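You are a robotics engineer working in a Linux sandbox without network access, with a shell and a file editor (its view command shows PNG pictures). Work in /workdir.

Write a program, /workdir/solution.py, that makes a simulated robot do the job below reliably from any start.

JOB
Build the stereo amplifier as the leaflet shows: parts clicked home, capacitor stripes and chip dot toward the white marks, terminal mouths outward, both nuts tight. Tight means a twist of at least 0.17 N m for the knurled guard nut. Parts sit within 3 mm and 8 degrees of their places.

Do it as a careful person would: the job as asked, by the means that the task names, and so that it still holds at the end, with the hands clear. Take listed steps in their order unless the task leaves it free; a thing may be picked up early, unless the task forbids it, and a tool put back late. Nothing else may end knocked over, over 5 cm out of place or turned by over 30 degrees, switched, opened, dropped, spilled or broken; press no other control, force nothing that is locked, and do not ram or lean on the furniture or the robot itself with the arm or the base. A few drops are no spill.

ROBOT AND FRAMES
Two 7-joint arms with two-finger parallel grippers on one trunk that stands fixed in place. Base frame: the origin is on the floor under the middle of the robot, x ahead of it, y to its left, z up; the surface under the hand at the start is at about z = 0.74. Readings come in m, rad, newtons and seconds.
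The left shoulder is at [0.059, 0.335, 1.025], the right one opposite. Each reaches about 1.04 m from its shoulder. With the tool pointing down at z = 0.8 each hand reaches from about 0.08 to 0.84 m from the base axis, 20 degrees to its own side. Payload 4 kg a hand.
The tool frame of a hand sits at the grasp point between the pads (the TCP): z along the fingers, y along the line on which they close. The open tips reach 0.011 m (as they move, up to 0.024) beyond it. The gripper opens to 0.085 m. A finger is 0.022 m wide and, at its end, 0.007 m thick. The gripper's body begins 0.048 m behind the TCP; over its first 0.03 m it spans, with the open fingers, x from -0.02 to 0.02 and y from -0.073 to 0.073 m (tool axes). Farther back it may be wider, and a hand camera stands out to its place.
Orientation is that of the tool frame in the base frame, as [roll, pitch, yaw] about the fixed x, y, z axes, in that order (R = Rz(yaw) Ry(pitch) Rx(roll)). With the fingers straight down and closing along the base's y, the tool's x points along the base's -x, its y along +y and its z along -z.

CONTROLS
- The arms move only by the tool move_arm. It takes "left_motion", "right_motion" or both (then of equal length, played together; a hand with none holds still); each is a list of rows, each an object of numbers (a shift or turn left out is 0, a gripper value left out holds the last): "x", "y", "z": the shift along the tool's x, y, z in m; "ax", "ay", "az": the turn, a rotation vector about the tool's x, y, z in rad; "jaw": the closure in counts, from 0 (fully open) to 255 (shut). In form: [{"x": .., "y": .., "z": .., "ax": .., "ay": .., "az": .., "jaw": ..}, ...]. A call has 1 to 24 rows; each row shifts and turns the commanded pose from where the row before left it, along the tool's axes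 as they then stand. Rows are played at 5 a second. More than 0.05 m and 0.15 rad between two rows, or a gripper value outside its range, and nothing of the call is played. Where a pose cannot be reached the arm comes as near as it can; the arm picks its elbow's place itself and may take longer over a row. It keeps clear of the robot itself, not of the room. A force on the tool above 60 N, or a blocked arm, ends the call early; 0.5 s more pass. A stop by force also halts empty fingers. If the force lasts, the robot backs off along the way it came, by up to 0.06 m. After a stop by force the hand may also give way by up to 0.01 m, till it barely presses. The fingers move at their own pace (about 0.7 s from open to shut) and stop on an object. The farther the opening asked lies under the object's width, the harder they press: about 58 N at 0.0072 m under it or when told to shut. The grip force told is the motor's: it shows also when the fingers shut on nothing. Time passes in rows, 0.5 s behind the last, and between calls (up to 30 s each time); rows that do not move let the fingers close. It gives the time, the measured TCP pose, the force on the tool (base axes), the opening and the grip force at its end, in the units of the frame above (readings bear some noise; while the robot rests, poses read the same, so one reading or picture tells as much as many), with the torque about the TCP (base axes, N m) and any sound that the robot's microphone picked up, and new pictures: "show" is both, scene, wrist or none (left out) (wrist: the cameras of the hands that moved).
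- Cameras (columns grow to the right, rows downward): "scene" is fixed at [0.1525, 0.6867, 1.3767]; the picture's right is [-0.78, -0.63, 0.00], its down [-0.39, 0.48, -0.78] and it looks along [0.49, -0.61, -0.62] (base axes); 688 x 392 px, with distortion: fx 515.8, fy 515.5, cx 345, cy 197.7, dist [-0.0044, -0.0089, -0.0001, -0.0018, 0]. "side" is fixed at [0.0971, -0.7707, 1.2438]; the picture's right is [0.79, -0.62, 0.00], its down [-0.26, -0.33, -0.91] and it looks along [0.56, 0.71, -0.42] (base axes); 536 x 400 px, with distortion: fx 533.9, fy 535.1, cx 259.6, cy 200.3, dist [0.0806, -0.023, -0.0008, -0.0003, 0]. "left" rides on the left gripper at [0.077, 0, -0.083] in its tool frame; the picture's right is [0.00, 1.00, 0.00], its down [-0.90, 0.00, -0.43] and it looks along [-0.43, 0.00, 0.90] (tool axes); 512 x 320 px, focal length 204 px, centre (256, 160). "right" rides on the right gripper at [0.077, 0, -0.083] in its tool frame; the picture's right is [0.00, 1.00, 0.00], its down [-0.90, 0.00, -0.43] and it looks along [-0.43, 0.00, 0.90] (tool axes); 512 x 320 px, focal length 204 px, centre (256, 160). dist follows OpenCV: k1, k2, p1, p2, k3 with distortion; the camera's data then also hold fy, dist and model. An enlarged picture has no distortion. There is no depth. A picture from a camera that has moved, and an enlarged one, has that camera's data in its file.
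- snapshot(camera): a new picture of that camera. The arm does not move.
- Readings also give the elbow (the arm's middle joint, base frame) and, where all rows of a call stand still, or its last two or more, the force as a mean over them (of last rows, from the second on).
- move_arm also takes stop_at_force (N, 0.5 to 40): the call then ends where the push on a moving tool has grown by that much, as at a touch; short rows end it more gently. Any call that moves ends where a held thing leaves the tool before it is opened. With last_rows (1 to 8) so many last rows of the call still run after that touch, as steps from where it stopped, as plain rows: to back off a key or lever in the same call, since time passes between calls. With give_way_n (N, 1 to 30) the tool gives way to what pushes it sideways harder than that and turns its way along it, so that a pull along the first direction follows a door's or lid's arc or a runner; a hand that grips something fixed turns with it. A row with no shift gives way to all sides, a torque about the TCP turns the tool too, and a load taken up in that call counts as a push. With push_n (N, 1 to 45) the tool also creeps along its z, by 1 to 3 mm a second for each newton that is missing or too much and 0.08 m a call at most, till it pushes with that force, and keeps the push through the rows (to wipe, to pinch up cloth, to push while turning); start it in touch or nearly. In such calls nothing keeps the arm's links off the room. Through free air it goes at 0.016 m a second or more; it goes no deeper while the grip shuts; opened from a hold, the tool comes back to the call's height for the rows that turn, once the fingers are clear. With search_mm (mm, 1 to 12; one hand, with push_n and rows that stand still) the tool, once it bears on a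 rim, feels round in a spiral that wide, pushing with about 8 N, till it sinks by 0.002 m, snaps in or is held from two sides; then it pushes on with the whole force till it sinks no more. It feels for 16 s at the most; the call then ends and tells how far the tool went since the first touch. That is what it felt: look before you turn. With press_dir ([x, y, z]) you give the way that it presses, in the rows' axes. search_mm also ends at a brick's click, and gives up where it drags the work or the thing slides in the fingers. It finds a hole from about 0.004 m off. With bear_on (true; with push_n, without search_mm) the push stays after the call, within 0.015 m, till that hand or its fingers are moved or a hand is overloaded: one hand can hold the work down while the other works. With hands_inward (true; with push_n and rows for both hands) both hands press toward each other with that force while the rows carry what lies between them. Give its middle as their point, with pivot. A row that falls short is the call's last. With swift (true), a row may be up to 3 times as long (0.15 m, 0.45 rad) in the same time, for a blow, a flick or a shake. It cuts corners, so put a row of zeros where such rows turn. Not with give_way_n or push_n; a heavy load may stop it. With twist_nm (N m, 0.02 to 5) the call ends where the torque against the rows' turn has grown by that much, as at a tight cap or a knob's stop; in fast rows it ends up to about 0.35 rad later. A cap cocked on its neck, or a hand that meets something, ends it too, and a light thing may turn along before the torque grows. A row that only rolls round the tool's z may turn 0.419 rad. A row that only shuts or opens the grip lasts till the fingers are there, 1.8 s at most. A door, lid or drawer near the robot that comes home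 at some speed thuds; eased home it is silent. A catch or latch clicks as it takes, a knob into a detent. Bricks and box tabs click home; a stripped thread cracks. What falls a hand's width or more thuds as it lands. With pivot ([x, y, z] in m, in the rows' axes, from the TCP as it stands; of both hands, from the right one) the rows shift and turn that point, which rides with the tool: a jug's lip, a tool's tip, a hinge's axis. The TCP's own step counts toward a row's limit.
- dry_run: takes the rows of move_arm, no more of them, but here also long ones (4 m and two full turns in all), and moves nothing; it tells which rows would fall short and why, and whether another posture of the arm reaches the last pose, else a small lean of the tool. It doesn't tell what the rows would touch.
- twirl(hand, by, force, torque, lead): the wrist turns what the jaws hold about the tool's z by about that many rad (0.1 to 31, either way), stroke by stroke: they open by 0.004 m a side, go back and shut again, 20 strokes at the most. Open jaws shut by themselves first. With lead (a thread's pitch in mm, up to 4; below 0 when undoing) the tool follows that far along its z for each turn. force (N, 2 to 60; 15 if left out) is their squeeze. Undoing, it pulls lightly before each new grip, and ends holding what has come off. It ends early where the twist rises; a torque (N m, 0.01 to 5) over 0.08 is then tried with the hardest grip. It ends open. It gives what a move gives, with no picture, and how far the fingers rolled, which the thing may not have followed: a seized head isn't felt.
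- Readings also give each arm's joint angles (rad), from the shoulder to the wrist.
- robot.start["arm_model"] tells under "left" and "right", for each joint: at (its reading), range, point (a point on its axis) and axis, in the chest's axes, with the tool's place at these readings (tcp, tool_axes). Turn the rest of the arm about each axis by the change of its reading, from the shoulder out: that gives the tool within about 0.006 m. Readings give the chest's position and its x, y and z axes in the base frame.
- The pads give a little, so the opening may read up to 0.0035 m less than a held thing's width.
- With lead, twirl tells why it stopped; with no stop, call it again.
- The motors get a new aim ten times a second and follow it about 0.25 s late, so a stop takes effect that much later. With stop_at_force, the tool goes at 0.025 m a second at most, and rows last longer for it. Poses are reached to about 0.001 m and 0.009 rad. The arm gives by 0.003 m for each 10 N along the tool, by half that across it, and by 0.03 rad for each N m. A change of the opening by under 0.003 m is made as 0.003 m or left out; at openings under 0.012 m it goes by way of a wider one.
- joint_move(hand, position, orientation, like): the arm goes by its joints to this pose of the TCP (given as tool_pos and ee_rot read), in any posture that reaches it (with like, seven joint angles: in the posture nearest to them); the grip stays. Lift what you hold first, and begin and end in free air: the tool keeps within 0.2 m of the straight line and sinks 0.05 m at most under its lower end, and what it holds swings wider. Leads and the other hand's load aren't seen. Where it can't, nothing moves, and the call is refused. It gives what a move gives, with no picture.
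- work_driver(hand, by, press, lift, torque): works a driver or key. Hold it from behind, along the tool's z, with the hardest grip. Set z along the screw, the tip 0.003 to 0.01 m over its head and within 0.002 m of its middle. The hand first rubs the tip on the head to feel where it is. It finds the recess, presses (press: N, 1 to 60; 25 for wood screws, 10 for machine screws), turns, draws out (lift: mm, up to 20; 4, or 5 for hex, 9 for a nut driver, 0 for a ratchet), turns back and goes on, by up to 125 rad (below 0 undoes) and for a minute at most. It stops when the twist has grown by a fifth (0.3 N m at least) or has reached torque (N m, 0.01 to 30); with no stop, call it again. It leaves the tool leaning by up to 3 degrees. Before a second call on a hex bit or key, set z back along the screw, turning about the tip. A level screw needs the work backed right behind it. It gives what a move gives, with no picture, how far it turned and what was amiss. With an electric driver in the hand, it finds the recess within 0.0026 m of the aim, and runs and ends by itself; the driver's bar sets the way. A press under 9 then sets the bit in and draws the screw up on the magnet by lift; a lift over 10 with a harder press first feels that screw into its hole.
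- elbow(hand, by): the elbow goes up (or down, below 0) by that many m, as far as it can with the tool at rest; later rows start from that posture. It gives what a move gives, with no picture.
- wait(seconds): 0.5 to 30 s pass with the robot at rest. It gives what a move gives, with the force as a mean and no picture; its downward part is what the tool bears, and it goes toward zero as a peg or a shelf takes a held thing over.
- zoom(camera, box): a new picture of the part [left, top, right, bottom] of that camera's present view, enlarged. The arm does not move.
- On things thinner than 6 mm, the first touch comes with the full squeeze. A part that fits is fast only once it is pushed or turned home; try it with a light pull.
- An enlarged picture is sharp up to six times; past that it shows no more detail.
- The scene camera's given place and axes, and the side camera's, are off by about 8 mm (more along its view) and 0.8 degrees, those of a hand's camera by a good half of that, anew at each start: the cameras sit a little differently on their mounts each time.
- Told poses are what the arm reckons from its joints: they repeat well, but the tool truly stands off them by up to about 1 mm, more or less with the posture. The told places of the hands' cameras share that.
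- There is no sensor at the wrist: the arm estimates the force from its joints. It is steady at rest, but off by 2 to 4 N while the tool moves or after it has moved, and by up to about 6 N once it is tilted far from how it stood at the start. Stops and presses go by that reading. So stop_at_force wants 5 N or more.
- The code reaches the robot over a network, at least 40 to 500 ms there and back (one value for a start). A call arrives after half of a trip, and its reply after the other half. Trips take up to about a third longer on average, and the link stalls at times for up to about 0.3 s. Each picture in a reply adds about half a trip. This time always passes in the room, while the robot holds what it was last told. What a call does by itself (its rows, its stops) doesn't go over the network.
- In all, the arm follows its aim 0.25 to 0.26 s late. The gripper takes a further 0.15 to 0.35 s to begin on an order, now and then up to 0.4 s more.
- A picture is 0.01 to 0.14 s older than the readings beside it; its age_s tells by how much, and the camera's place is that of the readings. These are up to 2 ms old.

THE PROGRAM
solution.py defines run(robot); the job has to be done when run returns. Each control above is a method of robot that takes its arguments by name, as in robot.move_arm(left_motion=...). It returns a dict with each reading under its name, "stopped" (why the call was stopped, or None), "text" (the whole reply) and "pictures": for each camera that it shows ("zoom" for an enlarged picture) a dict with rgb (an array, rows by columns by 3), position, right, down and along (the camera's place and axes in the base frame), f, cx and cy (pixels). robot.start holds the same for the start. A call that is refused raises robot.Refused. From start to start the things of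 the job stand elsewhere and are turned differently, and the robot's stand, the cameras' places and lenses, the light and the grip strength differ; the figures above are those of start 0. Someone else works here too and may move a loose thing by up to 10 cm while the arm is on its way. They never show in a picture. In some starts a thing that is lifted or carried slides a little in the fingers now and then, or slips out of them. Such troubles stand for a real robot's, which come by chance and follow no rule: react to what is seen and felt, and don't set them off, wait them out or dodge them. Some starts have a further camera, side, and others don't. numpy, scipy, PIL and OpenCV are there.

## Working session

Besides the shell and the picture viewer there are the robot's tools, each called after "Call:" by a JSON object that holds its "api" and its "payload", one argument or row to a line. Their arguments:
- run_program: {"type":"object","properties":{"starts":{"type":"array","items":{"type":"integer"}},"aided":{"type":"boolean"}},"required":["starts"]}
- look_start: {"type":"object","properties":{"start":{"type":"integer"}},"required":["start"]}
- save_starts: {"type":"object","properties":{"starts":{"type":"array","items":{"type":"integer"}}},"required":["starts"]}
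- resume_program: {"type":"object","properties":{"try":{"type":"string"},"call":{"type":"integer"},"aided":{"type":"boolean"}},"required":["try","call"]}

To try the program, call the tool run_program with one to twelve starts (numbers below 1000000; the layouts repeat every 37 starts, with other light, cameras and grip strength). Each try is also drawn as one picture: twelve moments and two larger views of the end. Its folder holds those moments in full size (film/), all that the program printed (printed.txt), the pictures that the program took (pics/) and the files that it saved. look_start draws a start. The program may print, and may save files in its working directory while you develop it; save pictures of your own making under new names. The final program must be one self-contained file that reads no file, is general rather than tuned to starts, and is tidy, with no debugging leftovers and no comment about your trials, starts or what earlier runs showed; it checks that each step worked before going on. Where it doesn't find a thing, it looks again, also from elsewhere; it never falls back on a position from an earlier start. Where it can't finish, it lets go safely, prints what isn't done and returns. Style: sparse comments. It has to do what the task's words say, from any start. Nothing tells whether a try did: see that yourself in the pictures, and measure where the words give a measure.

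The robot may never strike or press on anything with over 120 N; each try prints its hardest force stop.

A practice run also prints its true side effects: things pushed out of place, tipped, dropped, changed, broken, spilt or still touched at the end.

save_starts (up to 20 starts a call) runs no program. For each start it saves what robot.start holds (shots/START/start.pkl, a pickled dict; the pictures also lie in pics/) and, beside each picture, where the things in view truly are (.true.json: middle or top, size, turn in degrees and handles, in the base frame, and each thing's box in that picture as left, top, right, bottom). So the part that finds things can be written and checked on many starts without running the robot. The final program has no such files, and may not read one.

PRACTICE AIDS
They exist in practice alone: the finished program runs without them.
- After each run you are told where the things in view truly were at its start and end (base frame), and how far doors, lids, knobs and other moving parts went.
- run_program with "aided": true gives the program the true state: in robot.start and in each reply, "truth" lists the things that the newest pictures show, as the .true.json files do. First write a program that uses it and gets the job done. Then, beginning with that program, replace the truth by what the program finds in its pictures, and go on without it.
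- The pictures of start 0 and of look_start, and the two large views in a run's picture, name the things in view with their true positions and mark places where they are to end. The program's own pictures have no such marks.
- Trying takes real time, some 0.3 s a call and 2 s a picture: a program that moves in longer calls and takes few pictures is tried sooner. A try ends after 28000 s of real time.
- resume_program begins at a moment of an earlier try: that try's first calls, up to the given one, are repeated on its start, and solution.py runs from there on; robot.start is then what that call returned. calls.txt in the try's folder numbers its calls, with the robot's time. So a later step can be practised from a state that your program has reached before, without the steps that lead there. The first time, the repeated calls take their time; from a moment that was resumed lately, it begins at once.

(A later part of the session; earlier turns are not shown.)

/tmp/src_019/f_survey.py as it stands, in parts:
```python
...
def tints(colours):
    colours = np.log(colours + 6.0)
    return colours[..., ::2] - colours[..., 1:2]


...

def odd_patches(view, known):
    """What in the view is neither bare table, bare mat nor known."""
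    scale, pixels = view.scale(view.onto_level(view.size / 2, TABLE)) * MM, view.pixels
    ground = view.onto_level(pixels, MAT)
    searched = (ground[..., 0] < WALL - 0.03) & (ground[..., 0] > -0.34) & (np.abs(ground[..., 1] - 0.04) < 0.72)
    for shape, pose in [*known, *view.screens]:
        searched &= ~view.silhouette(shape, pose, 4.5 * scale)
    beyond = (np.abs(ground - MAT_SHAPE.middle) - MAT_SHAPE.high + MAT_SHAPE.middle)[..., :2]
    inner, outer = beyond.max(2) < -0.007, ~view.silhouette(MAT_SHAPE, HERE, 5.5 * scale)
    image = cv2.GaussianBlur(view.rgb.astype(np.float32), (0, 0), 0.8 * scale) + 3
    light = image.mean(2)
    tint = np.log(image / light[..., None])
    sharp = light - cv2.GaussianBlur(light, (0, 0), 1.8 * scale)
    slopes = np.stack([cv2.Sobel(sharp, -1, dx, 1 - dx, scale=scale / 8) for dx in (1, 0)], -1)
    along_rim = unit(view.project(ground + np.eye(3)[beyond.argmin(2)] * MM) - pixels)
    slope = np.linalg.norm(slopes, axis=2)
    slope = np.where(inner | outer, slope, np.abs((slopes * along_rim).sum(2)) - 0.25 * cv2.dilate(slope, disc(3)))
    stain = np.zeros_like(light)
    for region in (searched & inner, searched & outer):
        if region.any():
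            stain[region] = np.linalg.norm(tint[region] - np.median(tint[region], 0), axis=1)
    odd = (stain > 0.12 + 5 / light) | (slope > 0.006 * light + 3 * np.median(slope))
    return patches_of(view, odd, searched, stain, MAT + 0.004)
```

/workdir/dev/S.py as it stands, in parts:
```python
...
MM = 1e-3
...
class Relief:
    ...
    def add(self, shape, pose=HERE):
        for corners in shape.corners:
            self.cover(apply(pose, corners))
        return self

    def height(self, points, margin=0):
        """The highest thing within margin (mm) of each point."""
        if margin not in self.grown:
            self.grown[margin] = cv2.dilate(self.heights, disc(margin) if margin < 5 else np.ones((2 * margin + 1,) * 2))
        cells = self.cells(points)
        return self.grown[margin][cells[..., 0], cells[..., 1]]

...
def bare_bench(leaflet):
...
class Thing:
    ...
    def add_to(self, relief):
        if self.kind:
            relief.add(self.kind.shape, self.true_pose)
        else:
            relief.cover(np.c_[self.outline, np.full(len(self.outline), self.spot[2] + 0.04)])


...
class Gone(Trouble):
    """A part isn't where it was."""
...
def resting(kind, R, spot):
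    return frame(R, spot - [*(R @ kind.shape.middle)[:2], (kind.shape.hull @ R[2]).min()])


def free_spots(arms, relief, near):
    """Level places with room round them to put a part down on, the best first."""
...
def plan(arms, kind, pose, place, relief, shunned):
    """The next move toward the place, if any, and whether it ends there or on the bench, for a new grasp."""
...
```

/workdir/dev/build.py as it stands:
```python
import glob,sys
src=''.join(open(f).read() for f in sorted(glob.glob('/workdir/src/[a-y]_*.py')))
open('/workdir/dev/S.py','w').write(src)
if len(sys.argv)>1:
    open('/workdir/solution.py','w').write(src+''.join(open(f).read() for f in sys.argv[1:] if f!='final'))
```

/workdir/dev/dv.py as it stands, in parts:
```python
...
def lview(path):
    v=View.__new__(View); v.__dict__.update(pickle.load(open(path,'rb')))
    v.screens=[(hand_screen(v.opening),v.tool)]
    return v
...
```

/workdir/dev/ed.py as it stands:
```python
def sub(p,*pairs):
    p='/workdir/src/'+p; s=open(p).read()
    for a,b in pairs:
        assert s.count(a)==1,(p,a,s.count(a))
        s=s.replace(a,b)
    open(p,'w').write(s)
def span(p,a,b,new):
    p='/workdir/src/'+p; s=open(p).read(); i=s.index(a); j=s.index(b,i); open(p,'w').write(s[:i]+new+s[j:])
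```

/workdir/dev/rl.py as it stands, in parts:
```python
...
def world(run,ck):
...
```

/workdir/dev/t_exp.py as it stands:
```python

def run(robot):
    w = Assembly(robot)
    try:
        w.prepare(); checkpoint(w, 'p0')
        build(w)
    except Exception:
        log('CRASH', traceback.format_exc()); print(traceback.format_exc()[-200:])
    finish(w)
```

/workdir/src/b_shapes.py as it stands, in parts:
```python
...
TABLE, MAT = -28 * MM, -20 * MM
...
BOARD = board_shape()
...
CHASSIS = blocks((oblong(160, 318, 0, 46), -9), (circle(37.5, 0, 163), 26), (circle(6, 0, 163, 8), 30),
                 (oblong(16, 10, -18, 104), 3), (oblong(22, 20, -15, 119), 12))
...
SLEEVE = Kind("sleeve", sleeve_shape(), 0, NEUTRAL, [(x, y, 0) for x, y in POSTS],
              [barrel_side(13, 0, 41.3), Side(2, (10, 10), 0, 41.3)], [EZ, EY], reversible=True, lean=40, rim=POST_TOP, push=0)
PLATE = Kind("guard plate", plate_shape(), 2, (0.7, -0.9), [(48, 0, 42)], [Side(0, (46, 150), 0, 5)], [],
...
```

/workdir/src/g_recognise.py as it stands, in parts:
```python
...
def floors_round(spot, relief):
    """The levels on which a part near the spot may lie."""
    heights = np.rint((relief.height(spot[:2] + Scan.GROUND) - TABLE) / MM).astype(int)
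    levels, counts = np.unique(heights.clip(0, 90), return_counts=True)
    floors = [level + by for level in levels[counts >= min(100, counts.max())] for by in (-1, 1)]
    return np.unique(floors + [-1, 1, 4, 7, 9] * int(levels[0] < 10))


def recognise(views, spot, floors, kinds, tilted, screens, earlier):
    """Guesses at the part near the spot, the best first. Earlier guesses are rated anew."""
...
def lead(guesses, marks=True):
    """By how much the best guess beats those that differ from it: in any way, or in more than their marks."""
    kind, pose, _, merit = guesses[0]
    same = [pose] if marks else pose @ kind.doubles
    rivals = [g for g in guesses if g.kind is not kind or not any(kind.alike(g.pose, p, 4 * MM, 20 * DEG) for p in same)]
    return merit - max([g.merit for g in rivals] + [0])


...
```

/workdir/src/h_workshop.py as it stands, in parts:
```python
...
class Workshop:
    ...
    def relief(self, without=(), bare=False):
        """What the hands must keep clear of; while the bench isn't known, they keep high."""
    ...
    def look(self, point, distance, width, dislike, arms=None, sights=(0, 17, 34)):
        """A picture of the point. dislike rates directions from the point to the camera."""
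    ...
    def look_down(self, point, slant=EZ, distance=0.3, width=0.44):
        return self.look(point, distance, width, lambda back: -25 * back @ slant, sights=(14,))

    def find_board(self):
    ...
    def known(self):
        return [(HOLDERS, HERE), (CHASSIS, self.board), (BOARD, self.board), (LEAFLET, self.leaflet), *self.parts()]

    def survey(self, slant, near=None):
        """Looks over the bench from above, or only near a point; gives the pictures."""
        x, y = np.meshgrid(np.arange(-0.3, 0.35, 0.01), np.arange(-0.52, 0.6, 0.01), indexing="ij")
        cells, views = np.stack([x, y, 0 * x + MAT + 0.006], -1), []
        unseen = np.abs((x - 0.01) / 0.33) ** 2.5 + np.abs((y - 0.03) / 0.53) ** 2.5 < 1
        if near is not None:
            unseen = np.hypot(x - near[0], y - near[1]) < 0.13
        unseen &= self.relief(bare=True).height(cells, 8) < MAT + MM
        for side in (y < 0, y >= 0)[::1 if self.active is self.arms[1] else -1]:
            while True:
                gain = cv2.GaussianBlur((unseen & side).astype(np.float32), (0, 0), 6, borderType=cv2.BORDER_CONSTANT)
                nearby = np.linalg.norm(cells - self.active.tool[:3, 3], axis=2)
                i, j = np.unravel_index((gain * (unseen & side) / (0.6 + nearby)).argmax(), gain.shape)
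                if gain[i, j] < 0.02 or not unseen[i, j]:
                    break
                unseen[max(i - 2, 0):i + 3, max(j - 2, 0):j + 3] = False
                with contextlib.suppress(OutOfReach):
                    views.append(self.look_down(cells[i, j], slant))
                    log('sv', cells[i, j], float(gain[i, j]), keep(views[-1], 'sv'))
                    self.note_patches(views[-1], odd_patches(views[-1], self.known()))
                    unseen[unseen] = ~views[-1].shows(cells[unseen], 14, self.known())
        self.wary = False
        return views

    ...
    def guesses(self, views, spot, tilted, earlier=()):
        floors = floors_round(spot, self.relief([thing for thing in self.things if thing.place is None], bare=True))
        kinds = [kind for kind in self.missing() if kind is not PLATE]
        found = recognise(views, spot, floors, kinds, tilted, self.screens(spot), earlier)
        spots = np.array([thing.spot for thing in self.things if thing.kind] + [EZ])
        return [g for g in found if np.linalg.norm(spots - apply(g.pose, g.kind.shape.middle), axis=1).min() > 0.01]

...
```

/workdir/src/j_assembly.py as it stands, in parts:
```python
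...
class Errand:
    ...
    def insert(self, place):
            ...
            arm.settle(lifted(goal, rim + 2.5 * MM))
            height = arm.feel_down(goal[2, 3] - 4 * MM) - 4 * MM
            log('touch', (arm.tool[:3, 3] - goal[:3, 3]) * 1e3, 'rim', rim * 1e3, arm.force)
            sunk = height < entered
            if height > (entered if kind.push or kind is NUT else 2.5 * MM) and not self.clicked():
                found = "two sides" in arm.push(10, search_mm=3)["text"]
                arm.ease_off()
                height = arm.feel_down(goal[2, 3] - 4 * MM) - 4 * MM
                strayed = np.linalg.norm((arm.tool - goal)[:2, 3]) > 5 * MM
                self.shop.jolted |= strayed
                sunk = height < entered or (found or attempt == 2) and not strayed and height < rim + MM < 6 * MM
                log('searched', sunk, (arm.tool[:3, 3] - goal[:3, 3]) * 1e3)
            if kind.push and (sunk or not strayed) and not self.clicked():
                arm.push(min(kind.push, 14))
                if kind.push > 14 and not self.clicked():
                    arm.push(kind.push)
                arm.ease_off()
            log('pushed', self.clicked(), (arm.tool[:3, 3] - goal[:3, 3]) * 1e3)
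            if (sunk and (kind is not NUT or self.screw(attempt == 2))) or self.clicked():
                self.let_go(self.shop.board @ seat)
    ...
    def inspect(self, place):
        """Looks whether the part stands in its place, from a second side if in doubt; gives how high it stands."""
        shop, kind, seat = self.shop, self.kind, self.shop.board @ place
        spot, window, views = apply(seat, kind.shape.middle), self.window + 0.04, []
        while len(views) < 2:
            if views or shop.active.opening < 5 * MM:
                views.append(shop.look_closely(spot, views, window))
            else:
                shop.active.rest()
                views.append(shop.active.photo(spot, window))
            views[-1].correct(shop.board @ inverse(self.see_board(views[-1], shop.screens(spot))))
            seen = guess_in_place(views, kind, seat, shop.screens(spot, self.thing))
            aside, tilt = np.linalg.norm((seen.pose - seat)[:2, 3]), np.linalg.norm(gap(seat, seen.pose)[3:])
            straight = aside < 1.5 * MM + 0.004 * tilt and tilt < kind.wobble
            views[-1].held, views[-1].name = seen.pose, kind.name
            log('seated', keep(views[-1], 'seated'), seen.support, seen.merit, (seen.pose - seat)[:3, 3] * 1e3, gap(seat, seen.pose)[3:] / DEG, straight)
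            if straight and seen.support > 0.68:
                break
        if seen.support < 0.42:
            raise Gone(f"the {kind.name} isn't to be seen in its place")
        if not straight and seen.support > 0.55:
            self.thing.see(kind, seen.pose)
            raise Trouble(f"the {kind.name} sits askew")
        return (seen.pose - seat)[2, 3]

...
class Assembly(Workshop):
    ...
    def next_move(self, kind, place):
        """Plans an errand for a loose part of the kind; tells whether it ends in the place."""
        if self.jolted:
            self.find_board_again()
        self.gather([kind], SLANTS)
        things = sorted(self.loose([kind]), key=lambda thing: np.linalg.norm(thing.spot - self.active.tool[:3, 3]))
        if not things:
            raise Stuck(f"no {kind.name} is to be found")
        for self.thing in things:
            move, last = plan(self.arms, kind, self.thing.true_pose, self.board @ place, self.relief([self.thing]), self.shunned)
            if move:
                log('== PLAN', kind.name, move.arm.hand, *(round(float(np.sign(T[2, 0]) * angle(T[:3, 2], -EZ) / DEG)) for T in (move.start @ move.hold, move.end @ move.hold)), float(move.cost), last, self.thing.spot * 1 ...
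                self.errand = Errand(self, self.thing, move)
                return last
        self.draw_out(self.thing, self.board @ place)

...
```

```bash
cd /workdir/dev; cat > e1.py <<'EOF'
from ed import *
sub('f_survey.py',
('''def odd_patches(view, known):''','''def table_tint(tints):
    """The table is grey, but for the light's cast; a cloth may fill more of the picture."""
    colourful = np.linalg.norm(tints, axis=1)
    greyest = np.median(tints[colourful <= np.percentile(colourful, 20)], 0)
    apart = np.linalg.norm(tints - greyest, axis=1)
    return np.median(tints[apart <= apart.min() + 0.2], 0)


def odd_patches(view, known):'''),
('''    for region in (searched & inner, searched & outer):
        if region.any():
            stain[region] = np.linalg.norm(tint[region] - np.median(tint[region], 0), axis=1)
''','''    for region, usual in ((searched & inner, functools.partial(np.median, axis=0)), (searched & outer, table_tint)):
        if region.any():
            stain[region] = np.linalg.norm(tint[region] - usual(tint[region]), axis=1)
'''))
sub('h_workshop.py',
('''        return self.look(point, distance, width, lambda back: -25 * back @ slant, sights=(14,))
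''','''        return self.look(point, distance, width, lambda back: -25 * back @ slant + 20 * (back @ slant < 0.77), sights=(14,))
'''),
('''        unseen &= self.relief(bare=True).height(cells, 8) < MAT + MM
        for side in (y < 0, y >= 0)[::1 if self.active is self.arms[1] else -1]:
            while True:
''','''        for side in (y < 0, y >= 0)[::1 if self.active is self.arms[1] else -1]:
            while True:
                unseen &= self.relief(bare=True).height(cells, 8) < MAT + MM
'''),
('''        floors = floors_round(spot, self.relief([thing for thing in self.things if thing.place is None], bare=True))
''','''        ground = bare_bench(self.leaflet).add(CHASSIS, self.board).add(BOARD, self.board)
        for thing in self.things:
            if thing.place is not None:
                thing.add_to(ground)
'''),
('''recognise(views, spot, floors, kinds,''','''recognise(views, spot, floors_round(spot, ground), kinds,'''))
sub('b_shapes.py',('reversible=True, lean=40,','reversible=True, lean=30,'))
sub('j_assembly.py',
('''        if seen.support < 0.42:
            raise Gone(f"the {kind.name} isn't to be seen in its place")
        if not straight and seen.support > 0.55:
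''','''        if seen.support < (0.42 if straight else 0.55):
            raise Gone(f"the {kind.name} isn't to be seen in its place")
        if not straight:
'''),
('''                strayed = np.linalg.norm((arm.tool - goal)[:2, 3]) > 5 * MM
                self.shop.jolted |= strayed
                sunk = height < entered or (found or attempt == 2) and not strayed and height < rim + MM < 6 * MM
''','''                aside = np.linalg.norm((arm.tool - goal)[:2, 3])
                strayed = aside > 5 * MM
                self.shop.jolted |= strayed
                lodged = (found or attempt == 2) and not strayed and height < rim + MM < 6 * MM
                sunk = lodged or height < entered and aside < 8 * MM
'''))
EOF
python3 e1.py; python3 build.py t_log.py t_exp.py; cat > q.py <<'EOF'
from dv import *
import time
from rl import world
w=world('020_start39','p0'); w.things=[]
t=time.time(); bare_bench(w.leaflet); print('bare',time.time()-t)
t=time.time(); w.relief(bare=True).height(np.zeros((5,3)),8); print('relief',time.time()-t)
run='/workdir/runs/020_start39/'
for ns,spot in (((3,4),(267.7,369.8,-16)),((6,7),(49.7,477.7,-16)),((13,14),(-35,481,-16)),((16,17),(-62.8,406.5,-16)),((9,10,11,12),(15,439.7,-17.8))):
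    vs=[lview(run+'close_%03d.pkl'%n) for n in ns]
    G=w.guesses(vs,np.array(spot)*MM,False)
    print(ns,[(g.kind.name,round(g.support,2),round(g.merit)) for g in G[:3]],lead(G))
v=lview(run+'sv_015.pkl')
print([((p.points.mean(0)*1e3).round(),round(p.width),round(p.length)) for p in odd_patches(v,w.known()) if p.length>60])
EOF
python3 q.py; python3 sv.py 020_start39 close_009 close_010 close_011 close_012; python3 stats.py 020 | cut -c1-260
```

```text
bare 0.0068204402923583984
relief 0.0028657913208007812
(3, 4) [('capacitor', 0.83, 104), ('capacitor', 0.82, 59), ('capacitor', 0.8, 48)] 44.56881085342072
(6, 7) [('relay', 0.88, 101), ('relay', 0.88, 15), ('relay', 0.87, 15)] 86.1246593412098
(13, 14) [('capacitor', 0.81, 88), ('capacitor', 0.81, 88), ('capacitor', 0.79, 48)] 39.97628159289735
(16, 17) [('heat sink', 0.87, 218), ('heat sink', 0.51, 20), ('heat sink', 0.5, 18)] 198.35313480523706
(9, 10, 11, 12) [('choke', 0.82, 57), ('choke', 0.82, 57), ('choke', 0.82, 57)] 0.1589433110874694
[(array([-30., 598., -16.]), 270, 283)]
_start0 rela(0,0)P fuse~(0,0)g1.26 fuse(60,-30)g0.86,P chip(-10,-10)P term(50,-40)T! term(-40,50)P term(50,-40)g1.59 chok(0,0)P chok(0,0)T! chok(10,10)S,P capa(60,-30)g2.06 capa(60,-30)S,P slee(0,0)S guar(10,10)S nut(0,0)S nut(0,0)S volu(0,0)g1.01 tone(0,0)g0.
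start13 rela(0,0)P fuse(40,-50)g0.56,P term(-40,50)g0.91 capa~(-40,50)g1.09 capa~(-30,60)g0.56 heat(1,20)S guar(10,10)S nut~(10,10)g0.77 volu(0,0)g0.75,P tone(0,0)g0.80 tone(0,0)g1.14
start16 rela(0,0)P fuse~(0,0)g1.06 fuse(60,-30)g0.00,P chip(0,0)g0.67 term(-40,50)g0.86 term~(0,0)g1.27 term(50,-40)g1.42,T! term(60,-30)g1.18 capa~(-25,0)g0.82 capa(60,-30)g0.86,S capa~(-30,60)g1.00 slee(10,10)S nut(0,0)S volu(0,0)g0.83,S,P tone~(-30,60)g0.83
start33 rela(0,0)P fuse(40,-50)g0.93,P term(-30,60)T! term(0,0)S term~(-30,60)g1.09 term(0,0)S capa(60,-30)g0.63 capa~(10,10)T! capa(50,-40)g0.78,T! capa(-30,60)g0.94 guar(10,10)S nut~(20,20)g1.17 volu~(50,50)g0.54 volu(0,0)P tone(0,0)g0.71 tone(0,0)g0.27
start34 rela(0,0)P fuse(-40,50)g0.71,T! fuse~(0,0)g0.37 fuse(50,-40)g0.46,P chip(-10,-10)P term~(-20,-20)g0.47 term(-40,50)g-0.0,S term(50,-40)T! term~(0,0)g0.29 term(50,-40)g0.67 chok(20,20)P capa~(-30,60)g1.07 capa~(-40,50)g1.38 slee(50,-40)g0.95,S!,S! volu(
start35 fuse~(0,0)g0.43 fuse(60,-30)g1.19,P term(-30,60)P term(60,-30)g1.44,P capa(47,-30)g0.74 nut(0,0)S volu(10,10)g1.09 tone(0,0)g1.52,S tone(0,0)g1.45,S
start36 rela(20,20)P fuse(-40,50)g1.04,T! fuse(50,-40)g1.13,P chip~(-28,-40)g0.01,T! chip(10,10)P term(-40,50)g0.37,T! term~(-30,60)g0.56 term~(-20,-20)g0.46 term(60,-30)g0.67 capa(60,-30)g1.60,T! capa~(-30,60)g0.68 capa~(-30,60)g1.20 nut~(10,10)g0.62 nut(0,0)
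start38 rela(-30,-30)P fuse~(-18,-20)g-0.6 fuse(50,-40)g0.38,P chip(0,0)g0.71 term(-40,50)g0.79,P term~(-10,-10)g0.79 term(50,-40)g0.47,S,P capa(60,-30)g0.78,S capa(60,-30)g0.70,T! slee(0,0)S nut(0,0)S volu(10,10)g-0.2,P tone(0,0)g0.20,S tone(0,0)g0.59,S
start39 
start40 rela(0,0)P fuse~(10,10)g0.89 fuse(60,-30)g1.49,P term~(0,0)g1.00 term(50,-40)g1.37,S,P term~(-20,-20)g1.03 term(60,-30)g1.26 chok(0,0)T! capa~(26,30)T! capa~(14,-20)g0.97 capa(60,-30)g1.65 capa~(50,-40)g0.99 nut~(10,10)g0.78 volu(0,0)g0.86,S,P tone(0,0
_start5 rela(0,0)S fuse(50,-40)g0.24,P chip~(-40,50)g1.12 term(50,-40)g1.44,S,P term~(0,0)T! term(60,-30)g0.94 chok(0,0)T! capa~(40,-50)g0.68,T! capa~(40,-50)g0.19,T! capa(60,-30)g0.92,T! capa(-40,50)g0.03 capa(55,-20)g0.93 slee(0,0)T! slee(50,-40)g1.39,S!,S n
_start8 rela(0,0)P fuse(50,-40)g-0.0,P term~(0,0)g0.61 term(50,-40)g0.78 term(60,-30)g0.77,S chok(0,0)P capa(60,-30)T! capa(60,-30)g0.91 capa(60,-30)g1.16 slee(10,10)S nut(0,0)S nut(0,0)S volu(0,0)g0.70,P tone(0,0)g0.50,S tone~(0,0)T! tone~(-26,60)g1.62,T! ton
```

View /tmp/a.png

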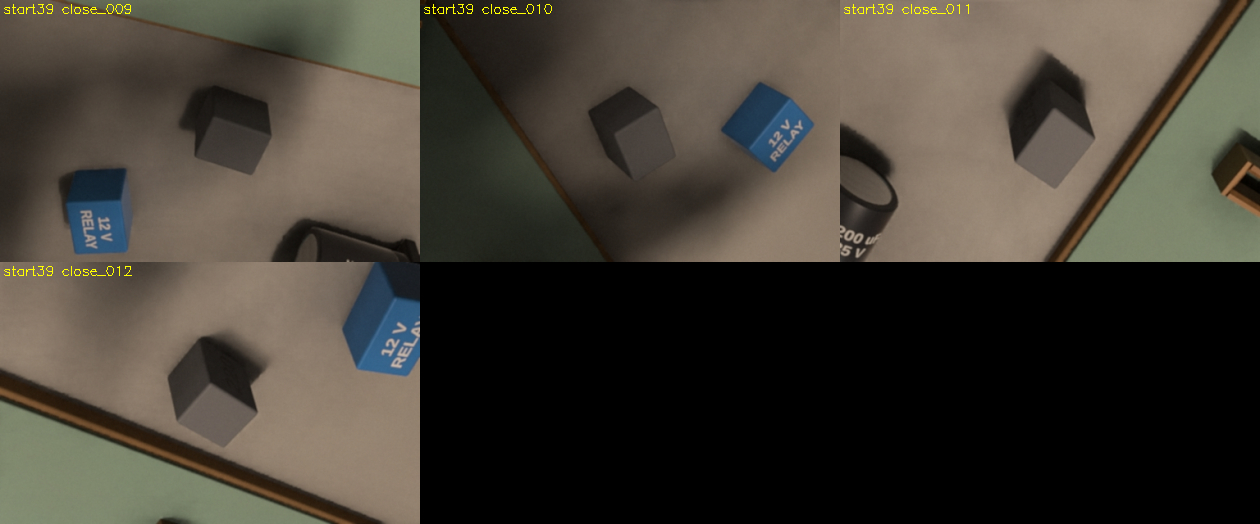

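```bash
cd /workdir/dev; cat > e1.py <<'EOF'
from ed import *
sub('j_assembly.py',
('''        """Plans an errand for a loose part of the kind; tells whether it ends in the place."""
''','''        """Plans an errand for a loose part of the kind; tells whether it ends in the place.

        A part whose marks haven't been seen is first stood up on the bench.
        """
'''),
('''            move, last = plan(self.arms, kind, self.thing.true_pose, self.board @ place, self.relief([self.thing]), self.shunned)
''','''            goal, relief = self.board @ place, self.relief([self.thing])
            if not self.thing.marks_seen:
                goal = resting(kind, np.eye(3), next(free_spots(self.arms, relief, self.thing.spot), self.thing.spot))
            move, last = plan(self.arms, kind, self.thing.true_pose, goal, relief, self.shunned)
'''),
('''                return last
        self.draw_out''','''                return last and self.thing.marks_seen
        self.draw_out'''))
EOF
python3 e1.py; python3 build.py t_log.py t_exp.py; grep -h TROUBLE ../runs/020_*/log.txt | sed 's/^\[[0-9]*\] //; s/\[.*//' | sort | uniq -c | sort -rn
```

```text
     14 TROUBLE Gone the part slipped out 
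      2 TROUBLE OutOfReach the left hand didn't get where it should 
      2 TROUBLE Gone the fingers didn't close on the fuse as they should 
      1 TROUBLE Gone the tone knob isn't where it was 
      1 TROUBLE Gone the terminal seems to be held another way round 
      1 TROUBLE Gone the sleeve isn't where it was 
      1 TROUBLE Gone the fingers didn't close on the choke as they should 
      1 TROUBLE Gone the choke isn't where it was 
      1 TROUBLE Gone the capacitor seems to be held another way round 
      1 TROUBLE Gone the capacitor isn't where it was 
      1 TROUBLE Blocked the fingers met something beside the capacitor 
```

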